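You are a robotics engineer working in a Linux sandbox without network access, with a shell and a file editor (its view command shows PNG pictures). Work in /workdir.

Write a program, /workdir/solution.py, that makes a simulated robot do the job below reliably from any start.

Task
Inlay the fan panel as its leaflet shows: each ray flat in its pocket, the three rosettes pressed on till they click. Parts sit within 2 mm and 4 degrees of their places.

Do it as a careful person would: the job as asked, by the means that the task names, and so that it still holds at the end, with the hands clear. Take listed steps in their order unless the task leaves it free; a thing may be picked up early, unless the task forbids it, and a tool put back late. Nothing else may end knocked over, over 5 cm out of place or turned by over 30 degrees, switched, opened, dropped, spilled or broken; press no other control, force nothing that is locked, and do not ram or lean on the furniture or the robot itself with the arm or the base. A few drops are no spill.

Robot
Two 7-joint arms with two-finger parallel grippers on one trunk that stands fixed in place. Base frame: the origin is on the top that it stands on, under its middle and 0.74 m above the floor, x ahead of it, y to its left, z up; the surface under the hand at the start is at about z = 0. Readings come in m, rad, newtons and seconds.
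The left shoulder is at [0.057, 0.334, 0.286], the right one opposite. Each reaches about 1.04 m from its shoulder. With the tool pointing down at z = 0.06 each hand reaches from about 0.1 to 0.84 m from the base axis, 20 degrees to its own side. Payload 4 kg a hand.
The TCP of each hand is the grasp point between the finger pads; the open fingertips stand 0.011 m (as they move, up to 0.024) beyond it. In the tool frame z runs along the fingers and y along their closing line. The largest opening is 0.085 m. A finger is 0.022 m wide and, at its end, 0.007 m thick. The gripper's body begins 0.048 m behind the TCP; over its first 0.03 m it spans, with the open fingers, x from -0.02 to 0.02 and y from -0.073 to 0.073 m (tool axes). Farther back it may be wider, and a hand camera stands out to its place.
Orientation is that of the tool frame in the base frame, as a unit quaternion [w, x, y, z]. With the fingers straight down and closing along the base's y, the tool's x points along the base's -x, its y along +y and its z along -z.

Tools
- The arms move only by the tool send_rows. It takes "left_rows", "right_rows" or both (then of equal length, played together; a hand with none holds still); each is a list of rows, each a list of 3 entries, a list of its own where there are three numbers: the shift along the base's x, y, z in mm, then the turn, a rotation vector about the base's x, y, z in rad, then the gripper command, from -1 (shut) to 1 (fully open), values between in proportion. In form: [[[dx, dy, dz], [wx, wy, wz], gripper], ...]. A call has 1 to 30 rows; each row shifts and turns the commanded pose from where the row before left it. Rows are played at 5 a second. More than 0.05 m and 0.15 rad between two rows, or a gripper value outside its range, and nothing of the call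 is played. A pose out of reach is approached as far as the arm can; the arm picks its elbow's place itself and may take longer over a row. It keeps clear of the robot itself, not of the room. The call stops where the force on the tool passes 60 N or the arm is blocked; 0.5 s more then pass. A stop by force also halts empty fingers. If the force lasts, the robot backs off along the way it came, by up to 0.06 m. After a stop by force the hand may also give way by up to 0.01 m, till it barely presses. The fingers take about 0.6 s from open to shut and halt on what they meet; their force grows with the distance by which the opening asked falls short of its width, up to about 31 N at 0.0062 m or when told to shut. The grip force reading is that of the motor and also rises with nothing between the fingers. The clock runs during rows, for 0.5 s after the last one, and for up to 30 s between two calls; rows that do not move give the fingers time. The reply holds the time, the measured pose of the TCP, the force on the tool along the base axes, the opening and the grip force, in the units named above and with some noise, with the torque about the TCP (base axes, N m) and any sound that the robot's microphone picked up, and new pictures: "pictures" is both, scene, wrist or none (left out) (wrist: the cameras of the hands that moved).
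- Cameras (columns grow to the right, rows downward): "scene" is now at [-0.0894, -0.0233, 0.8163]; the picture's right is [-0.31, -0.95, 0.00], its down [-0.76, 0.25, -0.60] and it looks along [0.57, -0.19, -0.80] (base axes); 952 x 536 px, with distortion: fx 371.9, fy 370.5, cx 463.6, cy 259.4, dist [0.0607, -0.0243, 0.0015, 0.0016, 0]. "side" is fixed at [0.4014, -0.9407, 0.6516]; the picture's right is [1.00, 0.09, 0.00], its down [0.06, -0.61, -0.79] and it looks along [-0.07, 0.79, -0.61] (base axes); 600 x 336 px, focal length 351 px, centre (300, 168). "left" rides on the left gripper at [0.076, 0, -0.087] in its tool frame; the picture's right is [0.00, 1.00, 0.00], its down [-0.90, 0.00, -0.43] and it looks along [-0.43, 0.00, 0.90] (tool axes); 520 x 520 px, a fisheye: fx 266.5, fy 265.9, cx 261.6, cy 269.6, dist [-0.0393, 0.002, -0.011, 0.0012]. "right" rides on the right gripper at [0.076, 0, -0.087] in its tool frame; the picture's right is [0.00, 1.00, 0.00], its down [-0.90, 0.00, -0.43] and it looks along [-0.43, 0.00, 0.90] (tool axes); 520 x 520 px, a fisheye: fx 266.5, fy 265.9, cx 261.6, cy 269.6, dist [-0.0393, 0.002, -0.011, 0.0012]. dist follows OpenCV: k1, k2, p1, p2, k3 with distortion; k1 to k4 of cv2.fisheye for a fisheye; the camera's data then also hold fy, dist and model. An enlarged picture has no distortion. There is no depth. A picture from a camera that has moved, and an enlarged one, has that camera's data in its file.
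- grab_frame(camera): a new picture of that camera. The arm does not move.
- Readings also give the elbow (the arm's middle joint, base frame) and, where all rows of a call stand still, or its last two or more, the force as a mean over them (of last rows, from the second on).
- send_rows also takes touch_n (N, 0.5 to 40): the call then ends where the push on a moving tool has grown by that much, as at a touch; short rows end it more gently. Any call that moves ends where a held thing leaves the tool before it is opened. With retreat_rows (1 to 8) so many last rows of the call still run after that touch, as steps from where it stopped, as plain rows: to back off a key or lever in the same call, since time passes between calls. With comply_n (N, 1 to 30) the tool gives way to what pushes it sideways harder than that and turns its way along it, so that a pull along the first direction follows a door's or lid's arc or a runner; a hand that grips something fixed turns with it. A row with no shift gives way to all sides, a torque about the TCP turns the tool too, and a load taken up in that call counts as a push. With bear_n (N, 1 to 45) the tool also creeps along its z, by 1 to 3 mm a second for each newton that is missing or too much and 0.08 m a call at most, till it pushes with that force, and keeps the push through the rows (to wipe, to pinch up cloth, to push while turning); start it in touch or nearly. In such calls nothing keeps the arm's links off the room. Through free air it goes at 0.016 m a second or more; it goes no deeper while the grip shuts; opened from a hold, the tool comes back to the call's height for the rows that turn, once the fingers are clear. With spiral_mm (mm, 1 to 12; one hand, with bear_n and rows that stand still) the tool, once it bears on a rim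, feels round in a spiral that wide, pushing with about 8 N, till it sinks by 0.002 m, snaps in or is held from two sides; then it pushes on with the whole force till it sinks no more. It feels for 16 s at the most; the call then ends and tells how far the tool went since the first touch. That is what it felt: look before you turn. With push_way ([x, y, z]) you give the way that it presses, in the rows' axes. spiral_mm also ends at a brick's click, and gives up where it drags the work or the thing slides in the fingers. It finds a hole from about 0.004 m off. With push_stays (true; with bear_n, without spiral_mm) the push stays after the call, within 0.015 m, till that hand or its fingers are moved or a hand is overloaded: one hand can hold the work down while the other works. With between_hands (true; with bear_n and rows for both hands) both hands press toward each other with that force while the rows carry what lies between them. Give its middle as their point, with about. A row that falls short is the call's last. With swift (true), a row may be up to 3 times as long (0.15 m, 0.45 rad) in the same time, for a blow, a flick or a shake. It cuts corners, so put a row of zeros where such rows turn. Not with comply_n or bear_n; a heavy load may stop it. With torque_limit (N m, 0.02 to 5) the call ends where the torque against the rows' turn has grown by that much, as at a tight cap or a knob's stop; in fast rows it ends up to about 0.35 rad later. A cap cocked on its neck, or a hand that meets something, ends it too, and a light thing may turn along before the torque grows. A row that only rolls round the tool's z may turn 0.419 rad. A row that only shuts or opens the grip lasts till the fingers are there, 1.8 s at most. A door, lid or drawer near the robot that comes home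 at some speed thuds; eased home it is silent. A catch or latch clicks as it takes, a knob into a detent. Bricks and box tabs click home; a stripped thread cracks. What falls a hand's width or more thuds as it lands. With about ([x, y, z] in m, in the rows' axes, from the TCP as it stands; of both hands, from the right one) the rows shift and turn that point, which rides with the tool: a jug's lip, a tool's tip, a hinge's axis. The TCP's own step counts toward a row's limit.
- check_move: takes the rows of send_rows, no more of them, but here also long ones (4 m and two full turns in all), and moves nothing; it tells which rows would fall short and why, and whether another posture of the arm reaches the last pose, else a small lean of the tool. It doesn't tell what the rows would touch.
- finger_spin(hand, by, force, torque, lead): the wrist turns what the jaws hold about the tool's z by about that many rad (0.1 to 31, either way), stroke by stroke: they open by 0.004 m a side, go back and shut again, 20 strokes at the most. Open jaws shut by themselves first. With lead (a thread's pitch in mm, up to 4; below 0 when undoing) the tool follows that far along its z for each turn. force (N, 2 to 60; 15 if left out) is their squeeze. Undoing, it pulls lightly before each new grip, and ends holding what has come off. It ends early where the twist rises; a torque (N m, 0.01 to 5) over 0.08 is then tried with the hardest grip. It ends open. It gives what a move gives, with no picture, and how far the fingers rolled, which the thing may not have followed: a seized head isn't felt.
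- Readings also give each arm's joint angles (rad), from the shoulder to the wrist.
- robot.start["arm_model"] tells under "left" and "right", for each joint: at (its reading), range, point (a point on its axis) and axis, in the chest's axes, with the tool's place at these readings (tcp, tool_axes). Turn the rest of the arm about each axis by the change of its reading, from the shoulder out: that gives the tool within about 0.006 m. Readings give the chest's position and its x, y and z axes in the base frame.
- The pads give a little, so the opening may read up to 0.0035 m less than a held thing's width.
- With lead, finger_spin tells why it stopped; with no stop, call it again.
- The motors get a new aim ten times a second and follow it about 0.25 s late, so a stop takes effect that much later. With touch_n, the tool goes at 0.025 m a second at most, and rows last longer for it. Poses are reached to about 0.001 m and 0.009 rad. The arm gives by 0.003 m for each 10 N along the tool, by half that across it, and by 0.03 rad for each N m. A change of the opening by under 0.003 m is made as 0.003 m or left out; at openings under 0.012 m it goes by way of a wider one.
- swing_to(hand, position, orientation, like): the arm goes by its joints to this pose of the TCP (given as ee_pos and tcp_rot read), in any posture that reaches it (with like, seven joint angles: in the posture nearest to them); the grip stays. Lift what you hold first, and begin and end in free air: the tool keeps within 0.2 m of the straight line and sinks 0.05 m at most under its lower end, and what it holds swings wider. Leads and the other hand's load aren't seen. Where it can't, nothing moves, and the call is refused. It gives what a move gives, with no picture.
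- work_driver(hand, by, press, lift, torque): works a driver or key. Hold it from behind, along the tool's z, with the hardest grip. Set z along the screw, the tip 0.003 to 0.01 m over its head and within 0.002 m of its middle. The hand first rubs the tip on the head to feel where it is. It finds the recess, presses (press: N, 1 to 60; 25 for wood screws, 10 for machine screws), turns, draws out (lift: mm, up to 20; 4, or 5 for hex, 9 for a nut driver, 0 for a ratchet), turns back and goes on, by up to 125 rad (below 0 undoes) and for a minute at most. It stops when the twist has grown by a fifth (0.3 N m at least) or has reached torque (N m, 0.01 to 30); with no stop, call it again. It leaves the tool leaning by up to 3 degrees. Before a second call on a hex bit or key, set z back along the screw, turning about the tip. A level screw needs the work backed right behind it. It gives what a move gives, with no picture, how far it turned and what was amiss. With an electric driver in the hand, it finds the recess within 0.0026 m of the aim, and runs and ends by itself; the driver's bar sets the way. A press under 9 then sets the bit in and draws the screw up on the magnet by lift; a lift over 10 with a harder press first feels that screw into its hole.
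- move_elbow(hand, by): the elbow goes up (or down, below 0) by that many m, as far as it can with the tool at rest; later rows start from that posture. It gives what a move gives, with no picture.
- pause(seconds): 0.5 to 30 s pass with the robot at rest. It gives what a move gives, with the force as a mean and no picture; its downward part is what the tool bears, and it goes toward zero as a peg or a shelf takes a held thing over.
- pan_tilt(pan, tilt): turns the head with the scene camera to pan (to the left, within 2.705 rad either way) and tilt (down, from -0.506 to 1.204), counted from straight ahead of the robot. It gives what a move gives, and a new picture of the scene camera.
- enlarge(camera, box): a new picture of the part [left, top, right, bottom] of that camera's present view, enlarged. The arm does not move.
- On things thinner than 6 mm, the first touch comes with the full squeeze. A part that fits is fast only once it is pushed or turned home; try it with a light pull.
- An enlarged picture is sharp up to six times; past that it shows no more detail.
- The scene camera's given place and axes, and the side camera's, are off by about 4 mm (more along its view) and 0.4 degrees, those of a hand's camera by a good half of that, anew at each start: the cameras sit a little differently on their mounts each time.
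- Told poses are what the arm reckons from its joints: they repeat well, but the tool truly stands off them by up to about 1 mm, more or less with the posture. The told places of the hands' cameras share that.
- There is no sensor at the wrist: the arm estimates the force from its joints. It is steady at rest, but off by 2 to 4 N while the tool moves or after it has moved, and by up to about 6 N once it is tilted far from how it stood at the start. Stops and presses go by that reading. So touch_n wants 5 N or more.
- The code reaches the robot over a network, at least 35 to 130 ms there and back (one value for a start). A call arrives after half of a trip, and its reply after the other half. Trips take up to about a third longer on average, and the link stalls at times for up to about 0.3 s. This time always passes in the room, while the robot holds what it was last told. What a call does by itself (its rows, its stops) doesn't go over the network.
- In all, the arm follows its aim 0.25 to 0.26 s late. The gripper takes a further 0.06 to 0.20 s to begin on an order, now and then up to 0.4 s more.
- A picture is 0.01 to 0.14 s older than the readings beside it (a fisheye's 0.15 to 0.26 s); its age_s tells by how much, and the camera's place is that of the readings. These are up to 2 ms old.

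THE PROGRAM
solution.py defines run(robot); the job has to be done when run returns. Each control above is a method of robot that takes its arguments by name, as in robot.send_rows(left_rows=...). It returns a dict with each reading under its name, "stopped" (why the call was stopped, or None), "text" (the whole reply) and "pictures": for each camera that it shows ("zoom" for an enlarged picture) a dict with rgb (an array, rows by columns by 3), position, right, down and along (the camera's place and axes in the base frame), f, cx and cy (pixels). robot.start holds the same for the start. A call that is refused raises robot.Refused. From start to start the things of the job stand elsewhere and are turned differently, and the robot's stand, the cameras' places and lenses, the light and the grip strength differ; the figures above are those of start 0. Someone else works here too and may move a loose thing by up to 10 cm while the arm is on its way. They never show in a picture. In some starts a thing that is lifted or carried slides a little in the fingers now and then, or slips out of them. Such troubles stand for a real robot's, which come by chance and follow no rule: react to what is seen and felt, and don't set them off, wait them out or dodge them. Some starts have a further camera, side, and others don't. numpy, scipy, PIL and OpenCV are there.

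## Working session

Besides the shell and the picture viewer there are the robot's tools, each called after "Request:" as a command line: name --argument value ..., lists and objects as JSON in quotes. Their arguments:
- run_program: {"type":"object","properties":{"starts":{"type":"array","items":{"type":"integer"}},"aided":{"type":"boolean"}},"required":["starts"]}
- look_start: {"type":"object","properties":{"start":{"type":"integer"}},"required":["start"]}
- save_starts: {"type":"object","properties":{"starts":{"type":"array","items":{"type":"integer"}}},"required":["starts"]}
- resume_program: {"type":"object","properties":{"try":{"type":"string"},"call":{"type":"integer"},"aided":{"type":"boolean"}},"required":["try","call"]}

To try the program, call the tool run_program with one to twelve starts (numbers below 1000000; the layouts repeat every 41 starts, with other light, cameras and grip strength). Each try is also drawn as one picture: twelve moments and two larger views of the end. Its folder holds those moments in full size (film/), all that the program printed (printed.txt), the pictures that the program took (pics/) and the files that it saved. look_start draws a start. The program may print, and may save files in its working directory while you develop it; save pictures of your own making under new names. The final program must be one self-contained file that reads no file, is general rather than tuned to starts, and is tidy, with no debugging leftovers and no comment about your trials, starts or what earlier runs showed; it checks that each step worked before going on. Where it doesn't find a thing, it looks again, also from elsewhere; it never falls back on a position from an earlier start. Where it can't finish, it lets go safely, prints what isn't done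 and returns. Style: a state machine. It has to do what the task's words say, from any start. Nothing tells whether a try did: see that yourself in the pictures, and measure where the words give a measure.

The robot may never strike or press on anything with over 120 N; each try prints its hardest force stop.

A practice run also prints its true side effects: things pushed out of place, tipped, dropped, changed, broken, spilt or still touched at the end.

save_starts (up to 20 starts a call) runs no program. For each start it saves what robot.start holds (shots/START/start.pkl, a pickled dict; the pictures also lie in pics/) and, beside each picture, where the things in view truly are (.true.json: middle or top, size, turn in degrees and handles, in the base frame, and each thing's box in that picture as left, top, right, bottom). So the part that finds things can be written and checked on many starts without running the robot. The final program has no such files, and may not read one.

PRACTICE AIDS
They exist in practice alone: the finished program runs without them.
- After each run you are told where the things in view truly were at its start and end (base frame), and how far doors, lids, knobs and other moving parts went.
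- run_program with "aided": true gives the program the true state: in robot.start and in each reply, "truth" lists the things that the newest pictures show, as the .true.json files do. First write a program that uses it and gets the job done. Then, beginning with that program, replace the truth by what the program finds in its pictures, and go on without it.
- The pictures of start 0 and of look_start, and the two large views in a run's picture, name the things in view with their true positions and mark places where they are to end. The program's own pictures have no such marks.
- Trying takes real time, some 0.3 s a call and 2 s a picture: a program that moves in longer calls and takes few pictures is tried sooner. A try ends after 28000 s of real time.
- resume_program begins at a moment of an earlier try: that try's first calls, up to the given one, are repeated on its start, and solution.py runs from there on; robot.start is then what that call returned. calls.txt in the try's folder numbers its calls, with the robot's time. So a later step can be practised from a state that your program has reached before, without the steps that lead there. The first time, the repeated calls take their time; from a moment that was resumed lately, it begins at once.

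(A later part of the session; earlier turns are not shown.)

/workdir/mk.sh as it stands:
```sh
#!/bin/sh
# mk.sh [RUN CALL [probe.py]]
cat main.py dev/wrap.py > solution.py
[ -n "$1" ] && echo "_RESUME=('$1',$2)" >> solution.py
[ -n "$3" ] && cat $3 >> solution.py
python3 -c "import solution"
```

Request:
run_program --starts '[200,201,202,203,204,205,206,207,208,209,210,211]'

```text
start 200: the program ran to its end; ended at 541 s after 360 calls; force stops 0; side effects: none; picture: runs/049_start200/film.png
truly, at the start (base frame, m): fan panel middle [0.321, -0.049, 0.021], turned -89.0 degrees; walnut ray middle [0.355, 0.24, 0.021], turned -90.0 degrees; lime ray middle [0.245, -0.333, 0.021], turned 90.0 degrees; cherry ray middle [0.235, 0.24, 0.021], turned -90.0 degrees; lime ray middle [0.415, 0.24, 0.021], turned 90.0 degrees; walnut ray middle [0.385, -0.333, 0.021], turned 90.0 degrees; lime ray middle [0.502, -0.33, 0.021], turned 150.0 degrees; cherry ray middle [0.315, -0.333, 0.021], turned -90.0 degrees; lime ray middle [0.295, 0.24, 0.021], turned 90.0 degrees; walnut ray middle [0.481, 0.211, 0.021], turned 94.0 degrees; large rosette middle [0.29, -0.498, 0.02], turned 179.0 degrees; small rosette middle [0.413, 0.357, 0.02], turned 53.0 degrees; small rosette middle [0.301, 0.343, 0.02], turned -115.0 degrees; fan panel leaflet middle [0.622, -0.048, 0.133], turned -90.0 degrees; ray board middle [0.355, 0.285, 0.005], turned -90.0 degrees; duster middle [0.557, 0.492, 0.018], its own corners [[0.616, 0.549, 0.003], [0.659, 0.472, 0.007], [0.42, 0.44, 0.001], [0.587, 0.565, 0.009]], 31% lying open
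truly, at the end (base frame, m): fan panel middle [0.322, -0.049, 0.021], turned -89.0 degrees; walnut ray middle [0.36, -0.048, 0.032], turned 1.0 degrees; lime ray middle [0.355, -0.083, 0.032], turned -19.0 degrees; cherry ray middle [0.335, 0.016, 0.032], turned 41.0 degrees; lime ray middle [0.309, 0.037, 0.032], turned 61.0 degrees; walnut ray middle [0.28, -0.148, 0.032], turned -79.0 degrees; lime ray middle [0.312, -0.135, 0.032], turned -59.0 degrees; cherry ray middle [0.338, -0.113, 0.032], turned -39.0 degrees; lime ray middle [0.354, -0.014, 0.032], turned 21.0 degrees; walnut ray middle [0.276, 0.049, 0.032], turned 81.0 degrees; large rosette middle [0.26, -0.05, 0.043], turned -179.0 degrees; small rosette middle [0.23, 0.107, 0.039], turned 46.0 degrees; small rosette middle [0.237, -0.209, 0.039], turned -89.0 degrees; orange t-shirt middle [0.291, 0.527, 0.043], its own corners (two of the hem, then the upper outer ends) [[0.3, 0.433, 0.004], [0.274, 0.537, 0.002], [0.419, 0.447, 0.011], [0.225, 0.462, 0.001]], the middle of its top edge [0.324, 0.637, 0.004], 12% lying open; duster middle [0.557, 0.492, 0.018], its own corners [[0.616, 0.549, 0.003], [0.659, 0.472, 0.007], [0.42, 0.44, 0.001], [0.587, 0.565, 0.009]], 31% lying open; rosette board middle [0.355, -0.385, 0.005], turned -90.0 degrees
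The fan panel is inlaid.

start 201: the program ran to its end; ended at 587 s after 399 calls; force stops 0; side effects: none; picture: runs/049_start201/film.png
truly, at the start (base frame, m): fan panel middle [0.323, -0.043, 0.021], turned -87.0 degrees; walnut ray middle [0.355, 0.24, 0.021], turned -90.0 degrees; lime ray middle [0.241, -0.323, 0.021], turned 90.0 degrees; cherry ray middle [0.235, 0.24, 0.021], turned -90.0 degrees; lime ray middle [0.415, 0.24, 0.021], turned 90.0 degrees; walnut ray middle [0.381, -0.322, 0.021], turned 90.0 degrees; lime ray middle [0.494, -0.414, 0.021], turned 135.0 degrees; cherry ray middle [0.311, -0.322, 0.021], turned -90.0 degrees; lime ray middle [0.295, 0.24, 0.021], turned 90.0 degrees; walnut ray middle [0.487, 0.294, 0.021], turned 82.0 degrees; large rosette middle [0.354, -0.476, 0.02], turned 68.0 degrees; small rosette middle [0.286, 0.369, 0.02], turned 73.0 degrees; small rosette middle [0.373, 0.343, 0.02], turned 12.0 degrees; ray board middle [0.355, 0.285, 0.005], turned -90.0 degrees; fan panel leaflet middle [0.62, -0.05, 0.133], turned -90.0 degrees; orange t-shirt middle [0.291, 0.527, 0.043], its own corners (two of the hem, then the upper outer ends) [[0.3, 0.433, 0.004], [0.274, 0.537, 0.002], [0.419, 0.447, 0.011], [0.225, 0.462, 0.001]], the middle of its top edge [0.324, 0.637, 0.004], 12% lying open
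truly, at the end (base frame, m): fan panel middle [0.323, -0.043, 0.021], turned -87.0 degrees; walnut ray middle [0.274, 0.053, 0.032], turned 83.0 degrees; lime ray middle [0.357, -0.075, 0.032], turned -17.0 degrees; cherry ray middle [0.334, 0.022, 0.032], turned 43.0 degrees; lime ray middle [0.307, 0.043, 0.032], turned 63.0 degrees; walnut ray middle [0.284, -0.143, 0.032], turned -77.0 degrees; lime ray middle [0.316, -0.129, 0.032], turned -57.0 degrees; cherry ray middle [0.342, -0.106, 0.032], turned -37.0 degrees; lime ray middle [0.354, -0.007, 0.032], turned 23.0 degrees; walnut ray middle [0.361, -0.041, 0.032], turned 3.0 degrees; large rosette middle [0.262, -0.046, 0.043], turned 63.0 degrees; small rosette middle [0.243, -0.205, 0.039], turned 93.0 degrees; small rosette middle [0.226, 0.11, 0.039], turned 4.0 degrees; orange t-shirt middle [0.291, 0.527, 0.043], its own corners (two of the hem, then the upper outer ends) [[0.3, 0.433, 0.004], [0.274, 0.537, 0.002], [0.419, 0.447, 0.011], [0.225, 0.462, 0.001]], the middle of its top edge [0.324, 0.637, 0.004], 12% lying open; duster middle [0.557, 0.492, 0.018], its own corners [[0.616, 0.549, 0.003], [0.659, 0.472, 0.007], [0.42, 0.44, 0.001], [0.588, 0.565, 0.009]], 31% lying open; rosette board middle [0.351, -0.374, 0.005], turned -90.0 degrees
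The fan panel is inlaid.

start 202: the program ran to its end; ended at 546 s after 349 calls; force stops 0; side effects: none; picture: runs/049_start202/film.png
truly, at the start (base frame, m): fan panel middle [0.255, 0.058, 0.021], turned -88.0 degrees; walnut ray middle [0.305, 0.34, 0.021], turned -90.0 degrees; lime ray middle [0.195, -0.233, 0.021], turned 90.0 degrees; cherry ray middle [0.185, 0.34, 0.021], turned -90.0 degrees; lime ray middle [0.365, 0.34, 0.021], turned 90.0 degrees; walnut ray middle [0.335, -0.233, 0.021], turned 90.0 degrees; lime ray middle [0.466, -0.31, 0.02], turned 61.0 degrees; cherry ray middle [0.265, -0.233, 0.021], turned -90.0 degrees; lime ray middle [0.245, 0.34, 0.021], turned 90.0 degrees; walnut ray middle [0.425, 0.34, 0.021], turned -90.0 degrees; large rosette middle [0.223, -0.372, 0.02], turned 70.0 degrees; small rosette middle [0.205, 0.46, 0.02], turned -90.0 degrees; small rosette middle [0.295, 0.445, 0.02], turned -10.0 degrees; duster middle [0.507, 0.592, 0.018], its own corners [[0.566, 0.649, 0.003], [0.609, 0.572, 0.007], [0.37, 0.54, 0.001], [0.538, 0.665, 0.009]], 31% lying open; orange t-shirt middle [0.241, 0.627, 0.043], its own corners (two of the hem, then the upper outer ends) [[0.25, 0.533, 0.004], [0.224, 0.637, 0.002], [0.369, 0.547, 0.011], [0.175, 0.562, 0.001]], the middle of its top edge [0.274, 0.737, 0.004], 12% lying open; fan panel leaflet middle [0.573, 0.119, 0.133], turned -90.0 degrees
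truly, at the end (base frame, m): fan panel middle [0.255, 0.058, 0.021], turned -88.0 degrees; walnut ray middle [0.294, 0.059, 0.032], turned 2.0 degrees; lime ray middle [0.24, 0.144, 0.032], turned 62.0 degrees; cherry ray middle [0.272, -0.005, 0.032], turned -38.0 degrees; lime ray middle [0.288, 0.025, 0.032], turned -18.0 degrees; walnut ray middle [0.207, 0.155, 0.032], turned 82.0 degrees; lime ray middle [0.247, -0.028, 0.032], turned -58.0 degrees; cherry ray middle [0.268, 0.123, 0.032], turned 42.0 degrees; lime ray middle [0.286, 0.093, 0.032], turned 22.0 degrees; walnut ray middle [0.214, -0.042, 0.032], turned -78.0 degrees; large rosette middle [0.194, 0.056, 0.043], turned 62.0 degrees; small rosette middle [0.161, 0.213, 0.039], turned -133.0 degrees; small rosette middle [0.172, -0.103, 0.039], turned 2.0 degrees; duster middle [0.507, 0.592, 0.018], its own corners [[0.566, 0.649, 0.003], [0.609, 0.572, 0.007], [0.37, 0.54, 0.001], [0.538, 0.665, 0.009]], 31% lying open; orange t-shirt middle [0.241, 0.627, 0.043], its own corners (two of the hem, then the upper outer ends) [[0.25, 0.533, 0.004], [0.224, 0.637, 0.002], [0.369, 0.547, 0.011], [0.175, 0.562, 0.001]], the middle of its top edge [0.274, 0.737, 0.004], 12% lying open; ray board middle [0.305, 0.385, 0.005], turned -90.0 degrees
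The fan panel is inlaid.

start 203: the program ran to its end; ended at 571 s after 333 calls; force stops 0; side effects: none; picture: runs/049_start203/film.png
truly, at the start (base frame, m): fan panel middle [0.31, 0.013, 0.021], turned -92.0 degrees; walnut ray middle [0.355, 0.29, 0.021], turned -90.0 degrees; lime ray middle [0.245, -0.283, 0.021], turned 90.0 degrees; cherry ray middle [0.235, 0.29, 0.021], turned -90.0 degrees; lime ray middle [0.415, 0.29, 0.021], turned 90.0 degrees; walnut ray middle [0.385, -0.283, 0.021], turned 90.0 degrees; lime ray middle [0.499, -0.345, 0.021], turned 134.0 degrees; cherry ray middle [0.315, -0.283, 0.021], turned -90.0 degrees; lime ray middle [0.295, 0.29, 0.021], turned 90.0 degrees; walnut ray middle [0.485, 0.319, 0.021], turned 84.0 degrees; large rosette middle [0.304, -0.441, 0.02], turned -41.0 degrees; small rosette middle [0.255, 0.41, 0.02], turned -90.0 degrees; small rosette middle [0.412, 0.406, 0.02], turned -125.0 degrees; orange t-shirt middle [0.291, 0.577, 0.043], its own corners (two of the hem, then the upper outer ends) [[0.3, 0.483, 0.004], [0.274, 0.587, 0.002], [0.419, 0.497, 0.011], [0.225, 0.512, 0.001]], the middle of its top edge [0.324, 0.687, 0.004], 12% lying open; duster middle [0.557, 0.542, 0.018], its own corners [[0.616, 0.599, 0.003], [0.658, 0.522, 0.007], [0.42, 0.49, 0.001], [0.587, 0.615, 0.009]], 31% lying open; fan panel leaflet middle [0.629, 0.014, 0.133], turned -90.0 degrees
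truly, at the end (base frame, m): fan panel middle [0.31, 0.013, 0.021], turned -92.0 degrees; walnut ray middle [0.349, 0.011, 0.032], turned -1.0 degrees; lime ray middle [0.245, -0.283, 0.021], turned 90.0 degrees; cherry ray middle [0.324, -0.051, 0.032], turned -42.0 degrees; lime ray middle [0.343, 0.046, 0.032], turned 19.0 degrees; walnut ray middle [0.264, -0.084, 0.032], turned -81.0 degrees; lime ray middle [0.499, -0.345, 0.021], turned 134.0 degrees; cherry ray middle [0.327, 0.077, 0.032], turned 39.0 degrees; lime ray middle [0.301, 0.1, 0.032], turned 58.0 degrees; walnut ray middle [0.269, 0.112, 0.032], turned 79.0 degrees; large rosette middle [0.304, -0.441, 0.02], turned -41.0 degrees; small rosette middle [0.255, 0.41, 0.02], turned -90.0 degrees; small rosette middle [0.412, 0.406, 0.02], turned -125.0 degrees; orange t-shirt middle [0.291, 0.577, 0.043], its own corners (two of the hem, then the upper outer ends) [[0.3, 0.483, 0.004], [0.274, 0.587, 0.002], [0.419, 0.497, 0.011], [0.225, 0.512, 0.001]], the middle of its top edge [0.324, 0.687, 0.004], 12% lying open; duster middle [0.557, 0.542, 0.018], its own corners [[0.616, 0.599, 0.003], [0.658, 0.522, 0.007], [0.42, 0.49, 0.001], [0.587, 0.615, 0.009]], 31% lying open; rosette board middle [0.355, -0.335, 0.005], turned -90.0 degrees
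Stopping: no part for the lime ray in pocket 2 is in sight and in reach
Not done: lime ray in pocket 2, lime ray in pocket 4, large rosette, right small rosette, left small rosette

start 204: the program ran to its end; ended at 491 s after 345 calls; force stops 0; side effects: none; picture: runs/049_start204/film.png
truly, at the start (base frame, m): fan panel middle [0.351, -0.152, 0.021], turned -91.0 degrees; walnut ray middle [0.355, 0.14, 0.021], turned -90.0 degrees; lime ray middle [0.21, -0.417, 0.021], turned -18.0 degrees; cherry ray middle [0.19, 0.098, 0.021], turned -12.0 degrees; lime ray middle [0.415, 0.14, 0.021], turned 90.0 degrees; walnut ray middle [0.526, -0.457, 0.016], turned -95.0 degrees; lime ray middle [0.439, -0.42, 0.021], turned 90.0 degrees; cherry ray middle [0.358, -0.493, 0.021], turned 71.0 degrees; lime ray middle [0.295, 0.14, 0.021], turned 90.0 degrees; walnut ray middle [0.457, 0.263, 0.021], turned 6.0 degrees; large rosette middle [0.223, -0.593, 0.02], turned 74.0 degrees; small rosette middle [0.255, 0.26, 0.02], turned -90.0 degrees; small rosette middle [0.319, 0.253, 0.02], turned 101.0 degrees; fan panel leaflet middle [0.62, -0.15, 0.133], turned -90.0 degrees; ray board middle [0.355, 0.185, 0.005], turned -90.0 degrees; duster middle [0.557, 0.392, 0.018], its own corners [[0.616, 0.449, 0.003], [0.659, 0.372, 0.007], [0.42, 0.34, 0.001], [0.587, 0.465, 0.009]], 31% lying open
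truly, at the end (base frame, m): fan panel middle [0.351, -0.152, 0.021], turned -91.0 degrees; walnut ray middle [0.306, -0.249, 0.032], turned -81.0 degrees; lime ray middle [0.383, -0.186, 0.032], turned -21.0 degrees; cherry ray middle [0.366, -0.216, 0.032], turned -41.0 degrees; lime ray middle [0.341, -0.065, 0.032], turned 59.0 degrees; walnut ray middle [0.39, -0.152, 0.032], turned -1.0 degrees; lime ray middle [0.339, -0.238, 0.032], turned -61.0 degrees; cherry ray middle [0.368, -0.087, 0.032], turned 39.0 degrees; lime ray middle [0.385, -0.118, 0.032], turned 19.0 degrees; walnut ray middle [0.309, -0.053, 0.032], turned 79.0 degrees; large rosette middle [0.29, -0.151, 0.043], turned 88.0 degrees; small rosette middle [0.261, -0.308, 0.039], turned -91.0 degrees; small rosette middle [0.266, 0.008, 0.039], turned 89.0 degrees; rosette board middle [0.355, -0.485, 0.005], turned -90.0 degrees; orange t-shirt middle [0.291, 0.427, 0.043], its own corners (two of the hem, then the upper outer ends) [[0.3, 0.333, 0.004], [0.274, 0.437, 0.002], [0.419, 0.347, 0.011], [0.225, 0.362, 0.001]], the middle of its top edge [0.324, 0.537, 0.004], 12% lying open; duster middle [0.557, 0.392, 0.018], its own corners [[0.616, 0.449, 0.003], [0.659, 0.372, 0.007], [0.42, 0.34, 0.001], [0.587, 0.465, 0.009]], 31% lying open
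The fan panel is inlaid.

start 205: the program ran to its end; ended at 555 s after 354 calls; force stops 0; side effects: none; picture: runs/049_start205/film.png
truly, at the start (base frame, m): fan panel middle [0.322, -0.054, 0.021], turned -87.0 degrees; walnut ray middle [0.355, 0.24, 0.021], turned -90.0 degrees; lime ray middle [0.245, -0.333, 0.021], turned 90.0 degrees; cherry ray middle [0.216, 0.217, 0.021], turned -108.0 degrees; lime ray middle [0.415, 0.24, 0.021], turned 90.0 degrees; walnut ray middle [0.528, -0.365, 0.018], turned -157.0 degrees; lime ray middle [0.408, -0.493, 0.021], turned 58.0 degrees; cherry ray middle [0.315, -0.333, 0.021], turned -90.0 degrees; lime ray middle [0.295, 0.24, 0.021], turned 90.0 degrees; walnut ray middle [0.475, 0.24, 0.021], turned -90.0 degrees; large rosette middle [0.201, -0.472, 0.02], turned 111.0 degrees; small rosette middle [0.255, 0.36, 0.02], turned -90.0 degrees; small rosette middle [0.381, 0.357, 0.02], turned 141.0 degrees; fan panel leaflet middle [0.62, -0.05, 0.133], turned -90.0 degrees; ray board middle [0.355, 0.285, 0.005], turned -90.0 degrees; rosette board middle [0.355, -0.385, 0.005], turned -90.0 degrees
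truly, at the end (base frame, m): fan panel middle [0.323, -0.054, 0.021], turned -87.0 degrees; walnut ray middle [0.361, -0.053, 0.032], turned 3.0 degrees; lime ray middle [0.357, -0.087, 0.032], turned -17.0 degrees; cherry ray middle [0.341, -0.118, 0.032], turned -37.0 degrees; lime ray middle [0.354, -0.018, 0.032], turned 23.0 degrees; walnut ray middle [0.283, -0.154, 0.032], turned -78.0 degrees; lime ray middle [0.315, -0.141, 0.032], turned -57.0 degrees; cherry ray middle [0.335, 0.011, 0.032], turned 43.0 degrees; lime ray middle [0.308, 0.032, 0.032], turned 63.0 degrees; walnut ray middle [0.274, 0.042, 0.032], turned 83.0 degrees; large rosette middle [0.262, -0.057, 0.043], turned 123.0 degrees; small rosette middle [0.242, -0.216, 0.039], turned -88.0 degrees; small rosette middle [0.227, 0.1, 0.039], turned 137.0 degrees; orange t-shirt middle [0.291, 0.527, 0.043], its own corners (two of the hem, then the upper outer ends) [[0.3, 0.433, 0.004], [0.274, 0.537, 0.002], [0.419, 0.447, 0.011], [0.225, 0.462, 0.001]], the middle of its top edge [0.324, 0.637, 0.004], 12% lying open; duster middle [0.557, 0.492, 0.018], its own corners [[0.616, 0.549, 0.003], [0.659, 0.472, 0.007], [0.42, 0.44, 0.001], [0.588, 0.565, 0.009]], 31% lying open; rosette board middle [0.355, -0.385, 0.005], turned -90.0 degrees
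The fan panel is inlaid.

start 206: the program ran to its end; ended at 600 s after 387 calls; force stops 0; side effects: none; picture: runs/049_start206/film.png
truly, at the start (base frame, m): fan panel middle [0.29, -0.149, 0.021], turned -84.0 degrees; walnut ray middle [0.305, 0.14, 0.021], turned -90.0 degrees; lime ray middle [0.195, -0.433, 0.021], turned 90.0 degrees; cherry ray middle [0.185, 0.14, 0.021], turned -90.0 degrees; lime ray middle [0.365, 0.14, 0.021], turned 90.0 degrees; walnut ray middle [0.48, -0.519, 0.015], turned 91.0 degrees; lime ray middle [0.394, -0.482, 0.021], turned 85.0 degrees; cherry ray middle [0.265, -0.433, 0.021], turned -90.0 degrees; lime ray middle [0.245, 0.14, 0.021], turned 90.0 degrees; walnut ray middle [0.425, 0.14, 0.021], turned -90.0 degrees; large rosette middle [0.27, -0.609, 0.02], turned -94.0 degrees; small rosette middle [0.223, 0.25, 0.02], turned 134.0 degrees; small rosette middle [0.295, 0.26, 0.02], turned -90.0 degrees; fan panel leaflet middle [0.574, -0.156, 0.133], turned -90.0 degrees; ray board middle [0.305, 0.185, 0.005], turned -90.0 degrees; duster middle [0.507, 0.392, 0.018], its own corners [[0.566, 0.449, 0.003], [0.609, 0.372, 0.007], [0.37, 0.34, 0.001], [0.538, 0.465, 0.009]], 31% lying open
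truly, at the end (base frame, m): fan panel middle [0.29, -0.149, 0.021], turned -84.0 degrees; walnut ray middle [0.328, -0.145, 0.032], turned 6.0 degrees; lime ray middle [0.288, -0.236, 0.032], turned -54.0 degrees; cherry ray middle [0.312, -0.211, 0.032], turned -34.0 degrees; lime ray middle [0.32, -0.112, 0.032], turned 26.0 degrees; walnut ray middle [0.237, -0.055, 0.032], turned 85.0 degrees; lime ray middle [0.326, -0.18, 0.032], turned -14.0 degrees; cherry ray middle [0.299, -0.084, 0.032], turned 45.0 degrees; lime ray middle [0.271, -0.064, 0.032], turned 66.0 degrees; walnut ray middle [0.256, -0.251, 0.032], turned -74.0 degrees; large rosette middle [0.23, -0.155, 0.043], turned -84.0 degrees; small rosette middle [0.218, -0.315, 0.039], turned -175.0 degrees; small rosette middle [0.187, 0.0, 0.039], turned -84.0 degrees; rosette board middle [0.305, -0.485, 0.005], turned -90.0 degrees; orange t-shirt middle [0.241, 0.427, 0.043], its own corners (two of the hem, then the upper outer ends) [[0.25, 0.333, 0.004], [0.224, 0.437, 0.002], [0.369, 0.347, 0.011], [0.175, 0.362, 0.001]], the middle of its top edge [0.274, 0.537, 0.004], 12% lying open; duster middle [0.507, 0.392, 0.018], its own corners [[0.566, 0.449, 0.003], [0.609, 0.372, 0.007], [0.37, 0.34, 0.001], [0.538, 0.465, 0.009]], 31% lying open
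truly, parts that move: door lever turns from 0 (shut) to 40 (open) degrees: -0 at the start, -0 to -0 on the way, -0 at the end
The fan panel is inlaid.

start 207: the program ran to its end; ended at 525 s after 353 calls; force stops 0; side effects: none; picture: runs/049_start207/film.png
truly, at the start (base frame, m): fan panel middle [0.318, -0.151, 0.021], turned -95.0 degrees; walnut ray middle [0.355, 0.14, 0.021], turned -90.0 degrees; lime ray middle [0.208, -0.43, 0.021], turned 12.0 degrees; cherry ray middle [0.235, 0.14, 0.021], turned -90.0 degrees; lime ray middle [0.415, 0.14, 0.021], turned 90.0 degrees; walnut ray middle [0.385, -0.433, 0.021], turned 90.0 degrees; lime ray middle [0.489, -0.461, 0.021], turned 116.0 degrees; cherry ray middle [0.315, -0.433, 0.021], turned -90.0 degrees; lime ray middle [0.295, 0.14, 0.021], turned 90.0 degrees; walnut ray middle [0.5, 0.185, 0.021], turned 96.0 degrees; large rosette middle [0.301, -0.614, 0.019], turned -145.0 degrees; small rosette middle [0.255, 0.26, 0.02], turned -90.0 degrees; small rosette middle [0.336, 0.245, 0.02], turned 163.0 degrees; fan panel leaflet middle [0.62, -0.15, 0.133], turned -90.0 degrees; rosette board middle [0.355, -0.485, 0.005], turned -90.0 degrees; ray board middle [0.355, 0.185, 0.005], turned -90.0 degrees
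truly, at the end (base frame, m): fan panel middle [0.319, -0.151, 0.021], turned -95.0 degrees; walnut ray middle [0.267, -0.245, 0.032], turned -85.0 degrees; lime ray middle [0.348, -0.188, 0.032], turned -25.0 degrees; cherry ray middle [0.339, -0.089, 0.032], turned 35.0 degrees; lime ray middle [0.353, -0.12, 0.032], turned 16.0 degrees; walnut ray middle [0.357, -0.155, 0.032], turned -5.0 degrees; lime ray middle [0.3, -0.237, 0.032], turned -65.0 degrees; cherry ray middle [0.328, -0.217, 0.032], turned -45.0 degrees; lime ray middle [0.314, -0.064, 0.032], turned 56.0 degrees; walnut ray middle [0.283, -0.049, 0.032], turned 76.0 degrees; large rosette middle [0.257, -0.146, 0.043], turned -155.0 degrees; small rosette middle [0.218, -0.302, 0.039], turned -140.0 degrees; small rosette middle [0.243, 0.013, 0.039], turned 175.0 degrees; rosette board middle [0.355, -0.485, 0.005], turned -90.0 degrees; orange t-shirt middle [0.291, 0.427, 0.043], its own corners (two of the hem, then the upper outer ends) [[0.3, 0.333, 0.004], [0.274, 0.437, 0.002], [0.419, 0.347, 0.011], [0.225, 0.362, 0.001]], the middle of its top edge [0.324, 0.537, 0.004], 12% lying open; duster middle [0.557, 0.392, 0.018], its own corners [[0.616, 0.449, 0.003], [0.659, 0.372, 0.007], [0.42, 0.34, 0.001], [0.587, 0.465, 0.009]], 31% lying open
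The fan panel is inlaid.

start 208: the program ran to its end; ended at 619 s after 392 calls; force stops 0; side effects: none; picture: runs/049_start208/film.png
truly, at the start (base frame, m): fan panel middle [0.259, 0.006, 0.021], turned -88.0 degrees; walnut ray middle [0.305, 0.29, 0.021], turned -90.0 degrees; lime ray middle [0.195, -0.283, 0.021], turned 90.0 degrees; cherry ray middle [0.185, 0.29, 0.021], turned -90.0 degrees; lime ray middle [0.381, 0.311, 0.021], turned 91.0 degrees; walnut ray middle [0.351, -0.423, 0.021], turned -139.0 degrees; lime ray middle [0.495, -0.311, 0.017], turned 178.0 degrees; cherry ray middle [0.265, -0.283, 0.021], turned -90.0 degrees; lime ray middle [0.245, 0.29, 0.021], turned 90.0 degrees; walnut ray middle [0.476, 0.35, 0.018], turned -119.0 degrees; large rosette middle [0.205, -0.438, 0.02], turned -20.0 degrees; small rosette middle [0.205, 0.41, 0.02], turned -90.0 degrees; small rosette middle [0.277, 0.418, 0.02], turned 35.0 degrees; fan panel leaflet middle [0.582, 0.03, 0.133], turned -90.0 degrees; duster middle [0.507, 0.542, 0.018], its own corners [[0.566, 0.599, 0.003], [0.609, 0.522, 0.007], [0.37, 0.49, 0.001], [0.538, 0.615, 0.009]], 31% lying open; ray board middle [0.305, 0.335, 0.005], turned -90.0 degrees
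truly, at the end (base frame, m): fan panel middle [0.259, 0.005, 0.021], turned -88.0 degrees; walnut ray middle [0.297, 0.007, 0.032], turned 2.0 degrees; lime ray middle [0.29, 0.04, 0.032], turned 21.0 degrees; cherry ray middle [0.276, -0.058, 0.032], turned -39.0 degrees; lime ray middle [0.292, -0.028, 0.032], turned -18.0 degrees; walnut ray middle [0.218, -0.094, 0.032], turned -78.0 degrees; lime ray middle [0.25, -0.081, 0.032], turned -58.0 degrees; cherry ray middle [0.272, 0.07, 0.032], turned 42.0 degrees; lime ray middle [0.245, 0.092, 0.032], turned 62.0 degrees; walnut ray middle [0.213, 0.102, 0.032], turned 82.0 degrees; large rosette middle [0.198, 0.004, 0.043], turned -89.0 degrees; small rosette middle [0.166, 0.161, 0.039], turned -179.0 degrees; small rosette middle [0.176, -0.155, 0.039], turned 46.0 degrees; duster middle [0.507, 0.542, 0.018], its own corners [[0.566, 0.599, 0.003], [0.609, 0.522, 0.007], [0.37, 0.49, 0.001], [0.538, 0.615, 0.009]], 31% lying open; orange t-shirt middle [0.241, 0.577, 0.043], its own corners (two of the hem, then the upper outer ends) [[0.25, 0.483, 0.004], [0.224, 0.587, 0.002], [0.369, 0.497, 0.011], [0.175, 0.512, 0.001]], the middle of its top edge [0.274, 0.687, 0.004], 12% lying open; rosette board middle [0.305, -0.335, 0.005], turned -90.0 degrees
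The fan panel is inlaid.

start 209: the program ran to its end; ended at 549 s after 350 calls; force stops 0; side effects: none; picture: runs/049_start209/film.png
truly, at the start (base frame, m): fan panel middle [0.309, 0.06, 0.021], turned -88.0 degrees; walnut ray middle [0.305, 0.34, 0.021], turned -90.0 degrees; lime ray middle [0.195, -0.233, 0.021], turned 90.0 degrees; cherry ray middle [0.185, 0.34, 0.021], turned -90.0 degrees; lime ray middle [0.365, 0.34, 0.021], turned 90.0 degrees; walnut ray middle [0.335, -0.233, 0.021], turned 90.0 degrees; lime ray middle [0.447, -0.28, 0.021], turned -118.0 degrees; cherry ray middle [0.265, -0.233, 0.021], turned -90.0 degrees; lime ray middle [0.245, 0.34, 0.021], turned 90.0 degrees; walnut ray middle [0.425, 0.34, 0.021], turned -90.0 degrees; large rosette middle [0.319, -0.402, 0.02], turned -93.0 degrees; small rosette middle [0.182, 0.447, 0.02], turned -162.0 degrees; small rosette middle [0.295, 0.46, 0.02], turned -90.0 degrees; duster middle [0.507, 0.592, 0.018], its own corners [[0.566, 0.649, 0.003], [0.609, 0.572, 0.007], [0.37, 0.54, 0.001], [0.538, 0.665, 0.009]], 31% lying open; orange t-shirt middle [0.241, 0.627, 0.043], its own corners (two of the hem, then the upper outer ends) [[0.25, 0.533, 0.004], [0.224, 0.637, 0.002], [0.369, 0.547, 0.011], [0.175, 0.562, 0.001]], the middle of its top edge [0.274, 0.737, 0.004], 12% lying open; fan panel leaflet middle [0.57, 0.05, 0.133], turned -90.0 degrees
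truly, at the end (base frame, m): fan panel middle [0.309, 0.06, 0.021], turned -88.0 degrees; walnut ray middle [0.262, 0.156, 0.032], turned 82.0 degrees; lime ray middle [0.295, 0.146, 0.032], turned 62.0 degrees; cherry ray middle [0.327, -0.004, 0.032], turned -38.0 degrees; lime ray middle [0.343, 0.027, 0.032], turned -18.0 degrees; walnut ray middle [0.269, -0.04, 0.032], turned -78.0 degrees; lime ray middle [0.302, -0.027, 0.032], turned -58.0 degrees; cherry ray middle [0.322, 0.125, 0.032], turned 42.0 degrees; lime ray middle [0.34, 0.095, 0.032], turned 23.0 degrees; walnut ray middle [0.348, 0.061, 0.032], turned 2.0 degrees; large rosette middle [0.248, 0.058, 0.043], turned -87.0 degrees; small rosette middle [0.215, 0.214, 0.039], turned 137.0 degrees; small rosette middle [0.227, -0.101, 0.039], turned -88.0 degrees; duster middle [0.507, 0.592, 0.018], its own corners [[0.566, 0.649, 0.003], [0.609, 0.572, 0.007], [0.37, 0.54, 0.001], [0.538, 0.665, 0.009]], 31% lying open; orange t-shirt middle [0.241, 0.627, 0.043], its own corners (two of the hem, then the upper outer ends) [[0.25, 0.533, 0.004], [0.224, 0.637, 0.002], [0.369, 0.547, 0.011], [0.175, 0.562, 0.001]], the middle of its top edge [0.274, 0.737, 0.004], 12% lying open; ray board middle [0.305, 0.385, 0.005], turned -90.0 degrees
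truly, parts that move: door lever turns from 0 (shut) to 40 (open) degrees: -0 at the start, -0 to -0 on the way, -0 at the end
The fan panel is inlaid.

start 210: the program ran to its end; ended at 497 s after 341 calls; force stops 0; side effects: none; picture: runs/049_start210/film.png
truly, at the start (base frame, m): fan panel middle [0.301, -0.004, 0.021], turned 170.0 degrees; walnut ray middle [0.355, 0.29, 0.021], turned -90.0 degrees; lime ray middle [0.245, -0.283, 0.021], turned 90.0 degrees; cherry ray middle [0.235, 0.29, 0.021], turned -90.0 degrees; lime ray middle [0.415, 0.29, 0.021], turned 90.0 degrees; walnut ray middle [0.385, -0.283, 0.021], turned 90.0 degrees; lime ray middle [0.479, -0.351, 0.021], turned -104.0 degrees; cherry ray middle [0.315, -0.283, 0.021], turned -90.0 degrees; lime ray middle [0.295, 0.29, 0.021], turned 90.0 degrees; walnut ray middle [0.475, 0.29, 0.021], turned -90.0 degrees; large rosette middle [0.348, -0.418, 0.02], turned -19.0 degrees; small rosette middle [0.392, 0.411, 0.02], turned -173.0 degrees; small rosette middle [0.318, 0.39, 0.02], turned -93.0 degrees; fan panel leaflet middle [0.623, -0.043, 0.133], turned -90.0 degrees; ray board middle [0.355, 0.335, 0.005], turned -90.0 degrees; duster middle [0.557, 0.542, 0.018], its own corners [[0.616, 0.599, 0.003], [0.659, 0.522, 0.007], [0.42, 0.49, 0.001], [0.588, 0.615, 0.009]], 31% lying open
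truly, at the end (base frame, m): fan panel middle [0.301, -0.004, 0.021], turned 170.0 degrees; walnut ray middle [0.211, 0.056, 0.032], turned -179.0 degrees; lime ray middle [0.262, -0.03, 0.032], turned -120.0 degrees; cherry ray middle [0.235, -0.007, 0.032], turned -140.0 degrees; lime ray middle [0.218, 0.022, 0.032], turned -160.0 degrees; walnut ray middle [0.405, 0.022, 0.032], turned -20.0 degrees; lime ray middle [0.329, -0.041, 0.032], turned -80.0 degrees; cherry ray middle [0.361, -0.029, 0.032], turned -60.0 degrees; lime ray middle [0.388, -0.007, 0.032], turned -40.0 degrees; walnut ray middle [0.295, -0.042, 0.032], turned -100.0 degrees; large rosette middle [0.311, 0.057, 0.043], turned -10.0 degrees; small rosette middle [0.472, 0.056, 0.039], turned 170.0 degrees; small rosette middle [0.16, 0.11, 0.039], turned -100.0 degrees; orange t-shirt middle [0.291, 0.577, 0.043], its own corners (two of the hem, then the upper outer ends) [[0.3, 0.483, 0.004], [0.274, 0.587, 0.002], [0.419, 0.497, 0.011], [0.225, 0.512, 0.001]], the middle of its top edge [0.324, 0.687, 0.004], 12% lying open; duster middle [0.557, 0.542, 0.018], its own corners [[0.616, 0.599, 0.003], [0.659, 0.522, 0.007], [0.42, 0.49, 0.001], [0.588, 0.615, 0.009]], 31% lying open; ray board middle [0.355, 0.335, 0.005], turned -90.0 degrees
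The fan panel is inlaid.

start 211: the program ran to its end; ended at 528 s after 346 calls; force stops 0; side effects: none; picture: runs/049_start211/film.png
truly, at the start (base frame, m): fan panel middle [0.263, -0.04, 0.021], turned -175.0 degrees; walnut ray middle [0.355, 0.24, 0.021], turned -90.0 degrees; lime ray middle [0.245, -0.333, 0.021], turned 90.0 degrees; cherry ray middle [0.235, 0.24, 0.021], turned -90.0 degrees; lime ray middle [0.415, 0.24, 0.021], turned 90.0 degrees; walnut ray middle [0.385, -0.333, 0.021], turned 90.0 degrees; lime ray middle [0.536, -0.321, 0.018], turned -5.0 degrees; cherry ray middle [0.315, -0.333, 0.021], turned -90.0 degrees; lime ray middle [0.295, 0.24, 0.021], turned 90.0 degrees; walnut ray middle [0.511, 0.266, 0.021], turned 58.0 degrees; large rosette middle [0.248, -0.487, 0.02], turned -135.0 degrees; small rosette middle [0.255, 0.36, 0.02], turned -90.0 degrees; small rosette middle [0.35, 0.34, 0.02], turned 96.0 degrees; fan panel leaflet middle [0.626, -0.057, 0.133], turned -90.0 degrees; ray board middle [0.355, 0.285, 0.005], turned -90.0 degrees; duster middle [0.557, 0.492, 0.018], its own corners [[0.616, 0.549, 0.003], [0.659, 0.472, 0.007], [0.42, 0.44, 0.001], [0.587, 0.565, 0.009]], 31% lying open
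truly, at the end (base frame, m): fan panel middle [0.262, -0.04, 0.021], turned -176.0 degrees; walnut ray middle [0.162, -0.004, 0.032], turned -166.0 degrees; lime ray middle [0.348, -0.022, 0.032], turned -26.0 degrees; cherry ray middle [0.328, -0.05, 0.032], turned -45.0 degrees; lime ray middle [0.231, -0.075, 0.032], turned -105.0 degrees; walnut ray middle [0.265, -0.078, 0.032], turned -86.0 degrees; lime ray middle [0.299, -0.07, 0.032], turned -65.0 degrees; cherry ray middle [0.2, -0.06, 0.032], turned -126.0 degrees; lime ray middle [0.176, -0.036, 0.032], turned -145.0 degrees; walnut ray middle [0.357, 0.011, 0.032], turned -5.0 degrees; large rosette middle [0.258, 0.021, 0.043], turned -86.0 degrees; small rosette middle [0.098, 0.036, 0.039], turned -85.0 degrees; small rosette middle [0.413, 0.06, 0.039], turned 94.0 degrees; orange t-shirt middle [0.291, 0.527, 0.043], its own corners (two of the hem, then the upper outer ends) [[0.3, 0.433, 0.004], [0.274, 0.537, 0.002], [0.419, 0.447, 0.011], [0.225, 0.462, 0.001]], the middle of its top edge [0.324, 0.637, 0.004], 12% lying open; duster middle [0.557, 0.492, 0.018], its own corners [[0.616, 0.549, 0.003], [0.659, 0.472, 0.007], [0.42, 0.44, 0.001], [0.587, 0.565, 0.009]], 31% lying open; rosette board middle [0.355, -0.385, 0.005], turned -90.0 degrees
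The fan panel is inlaid.
```

View /workdir/runs/049_start203/film.png

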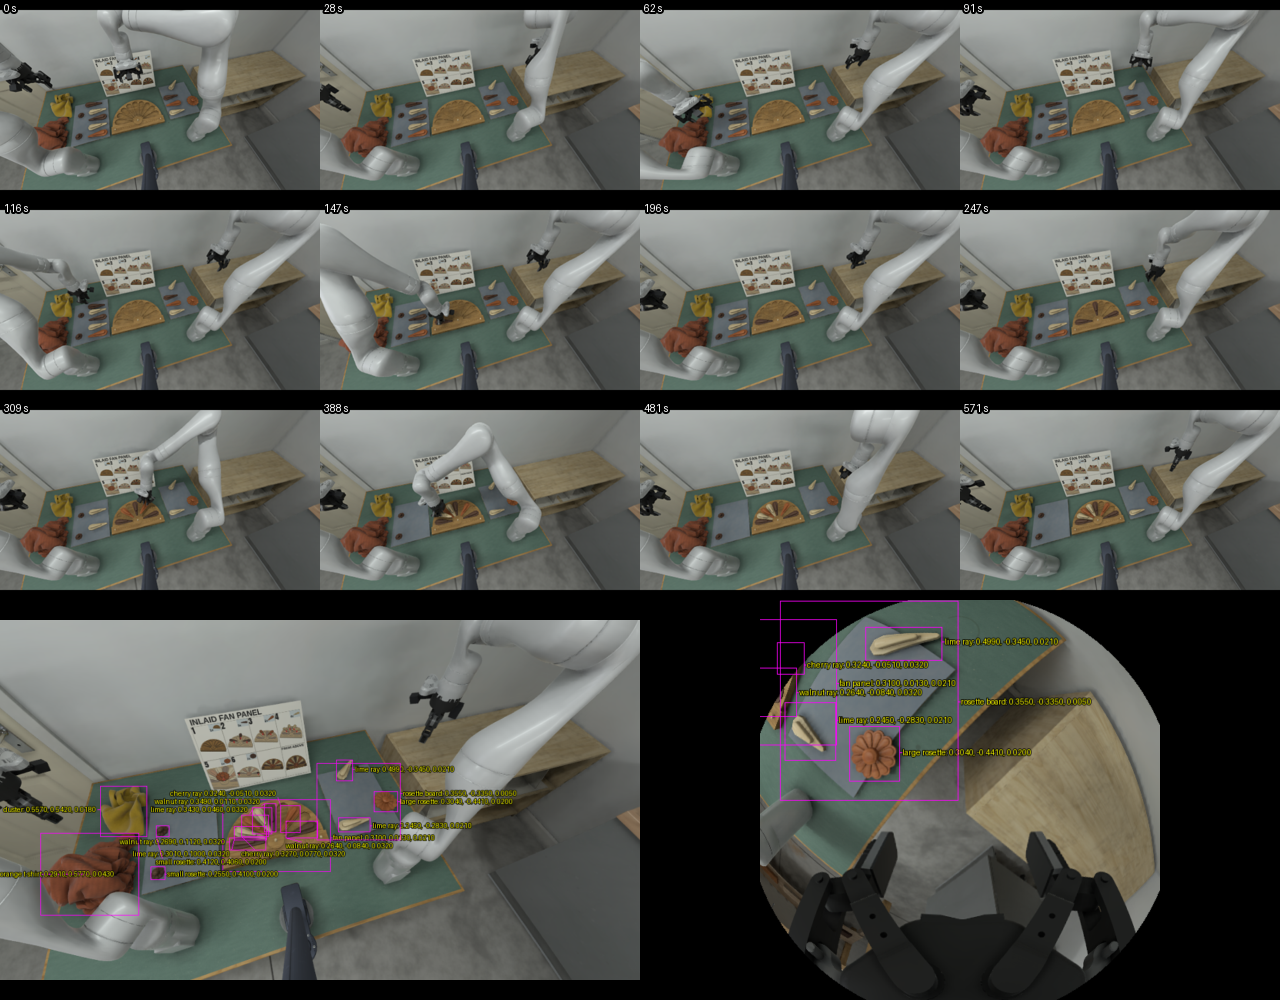

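```bash
cd /workdir && ls runs/049_start203/pics | grep png | tr '\n' ' ' | cut -c1-3000; ./mk.sh
```

```text
000_left.png 000_right.png 000_scene.png 000_side.png 001_right.png 006_right.png 009_right.png 012_right.png 019_left.png 022_left.png 025_left.png 029_left.png 032_left.png 039_right.png 042_right.png 048_zoom.png 051_zoom.png 060_zoom.png 063_zoom.png 065_left.png 069_zoom.png 071_zoom.png 077_zoom.png 079_zoom.png 080_left.png 082_zoom.png 083_left.png 099_zoom.png 101_zoom.png 107_zoom.png 111_zoom.png 112_right.png 114_zoom.png 115_right.png 131_zoom.png 133_zoom.png 139_zoom.png 143_zoom.png 144_left.png 146_zoom.png 147_left.png 157_left.png 164_zoom.png 166_zoom.png 171_zoom.png 174_zoom.png 175_right.png 177_zoom.png 178_right.png 189_zoom.png 191_zoom.png 196_zoom.png 199_right.png 203_zoom.png 205_zoom.png 210_zoom.png 213_zoom.png 214_right.png 216_zoom.png 217_right.png 227_right.png 233_zoom.png 235_zoom.png 240_zoom.png 242_zoom.png 243_left.png 246_zoom.png 247_left.png 261_zoom.png 263_zoom.png 268_zoom.png 271_zoom.png 272_right.png 274_zoom.png 275_right.png 285_right.png 288_right.png 293_left.png 295_left.png 298_left.png 301_left.png 303_left.png 305_left.png 307_left.png 312_right.png 315_right.png 317_right.png 319_right.png 321_right.png 324_right.png 326_right.png 328_right.png 331_right.png 333_right.png 338_left.png 340_left.png 343_left.png 345_left.png 347_left.png 352_right.png 354_right.png 357_right.png 359_right.png 361_right.png 366_left.png 368_left.png 370_left.png 372_left.png 375_left.png 
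```

Request:
run_program --starts '[203]' --aided true

```text
start 203: the program ran to its end; ended at 573 s after 372 calls; force stops 0; side effects: none; picture: runs/050_start203/film.png
truly, at the start (base frame, m): fan panel middle [0.31, 0.013, 0.021], turned -92.0 degrees; walnut ray middle [0.355, 0.29, 0.021], turned -90.0 degrees; lime ray middle [0.245, -0.283, 0.021], turned 90.0 degrees; cherry ray middle [0.235, 0.29, 0.021], turned -90.0 degrees; lime ray middle [0.415, 0.29, 0.021], turned 90.0 degrees; walnut ray middle [0.385, -0.283, 0.021], turned 90.0 degrees; lime ray middle [0.499, -0.345, 0.021], turned 134.0 degrees; cherry ray middle [0.315, -0.283, 0.021], turned -90.0 degrees; lime ray middle [0.295, 0.29, 0.021], turned 90.0 degrees; walnut ray middle [0.485, 0.319, 0.021], turned 84.0 degrees; large rosette middle [0.304, -0.441, 0.02], turned -41.0 degrees; small rosette middle [0.255, 0.41, 0.02], turned -90.0 degrees; small rosette middle [0.412, 0.406, 0.02], turned -125.0 degrees; orange t-shirt middle [0.291, 0.577, 0.043], its own corners (two of the hem, then the upper outer ends) [[0.3, 0.483, 0.004], [0.274, 0.587, 0.002], [0.419, 0.497, 0.011], [0.225, 0.512, 0.001]], the middle of its top edge [0.324, 0.687, 0.004], 12% lying open; duster middle [0.557, 0.542, 0.018], its own corners [[0.616, 0.599, 0.003], [0.658, 0.522, 0.007], [0.42, 0.49, 0.001], [0.587, 0.615, 0.009]], 31% lying open; fan panel leaflet middle [0.629, 0.014, 0.133], turned -90.0 degrees
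truly, at the end (base frame, m): fan panel middle [0.311, 0.013, 0.021], turned -92.0 degrees; walnut ray middle [0.349, 0.012, 0.032], turned -2.0 degrees; lime ray middle [0.344, 0.046, 0.032], turned 18.0 degrees; cherry ray middle [0.324, -0.052, 0.032], turned -41.0 degrees; lime ray middle [0.302, 0.099, 0.032], turned 58.0 degrees; walnut ray middle [0.264, -0.084, 0.032], turned -82.0 degrees; lime ray middle [0.297, -0.073, 0.032], turned -62.0 degrees; cherry ray middle [0.327, 0.077, 0.032], turned 38.0 degrees; lime ray middle [0.342, -0.022, 0.032], turned -22.0 degrees; walnut ray middle [0.27, 0.112, 0.032], turned 78.0 degrees; large rosette middle [0.249, 0.014, 0.043], turned -31.0 degrees; small rosette middle [0.227, 0.173, 0.039], turned -136.0 degrees; small rosette middle [0.218, -0.143, 0.039], turned -137.0 degrees; orange t-shirt middle [0.291, 0.577, 0.043], its own corners (two of the hem, then the upper outer ends) [[0.3, 0.483, 0.004], [0.274, 0.587, 0.002], [0.419, 0.497, 0.011], [0.225, 0.512, 0.001]], the middle of its top edge [0.324, 0.687, 0.004], 12% lying open; duster middle [0.557, 0.542, 0.018], its own corners [[0.616, 0.599, 0.003], [0.658, 0.522, 0.007], [0.42, 0.49, 0.001], [0.587, 0.615, 0.009]], 31% lying open; rosette board middle [0.355, -0.335, 0.005], turned -90.0 degrees
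The fan panel is inlaid.
```

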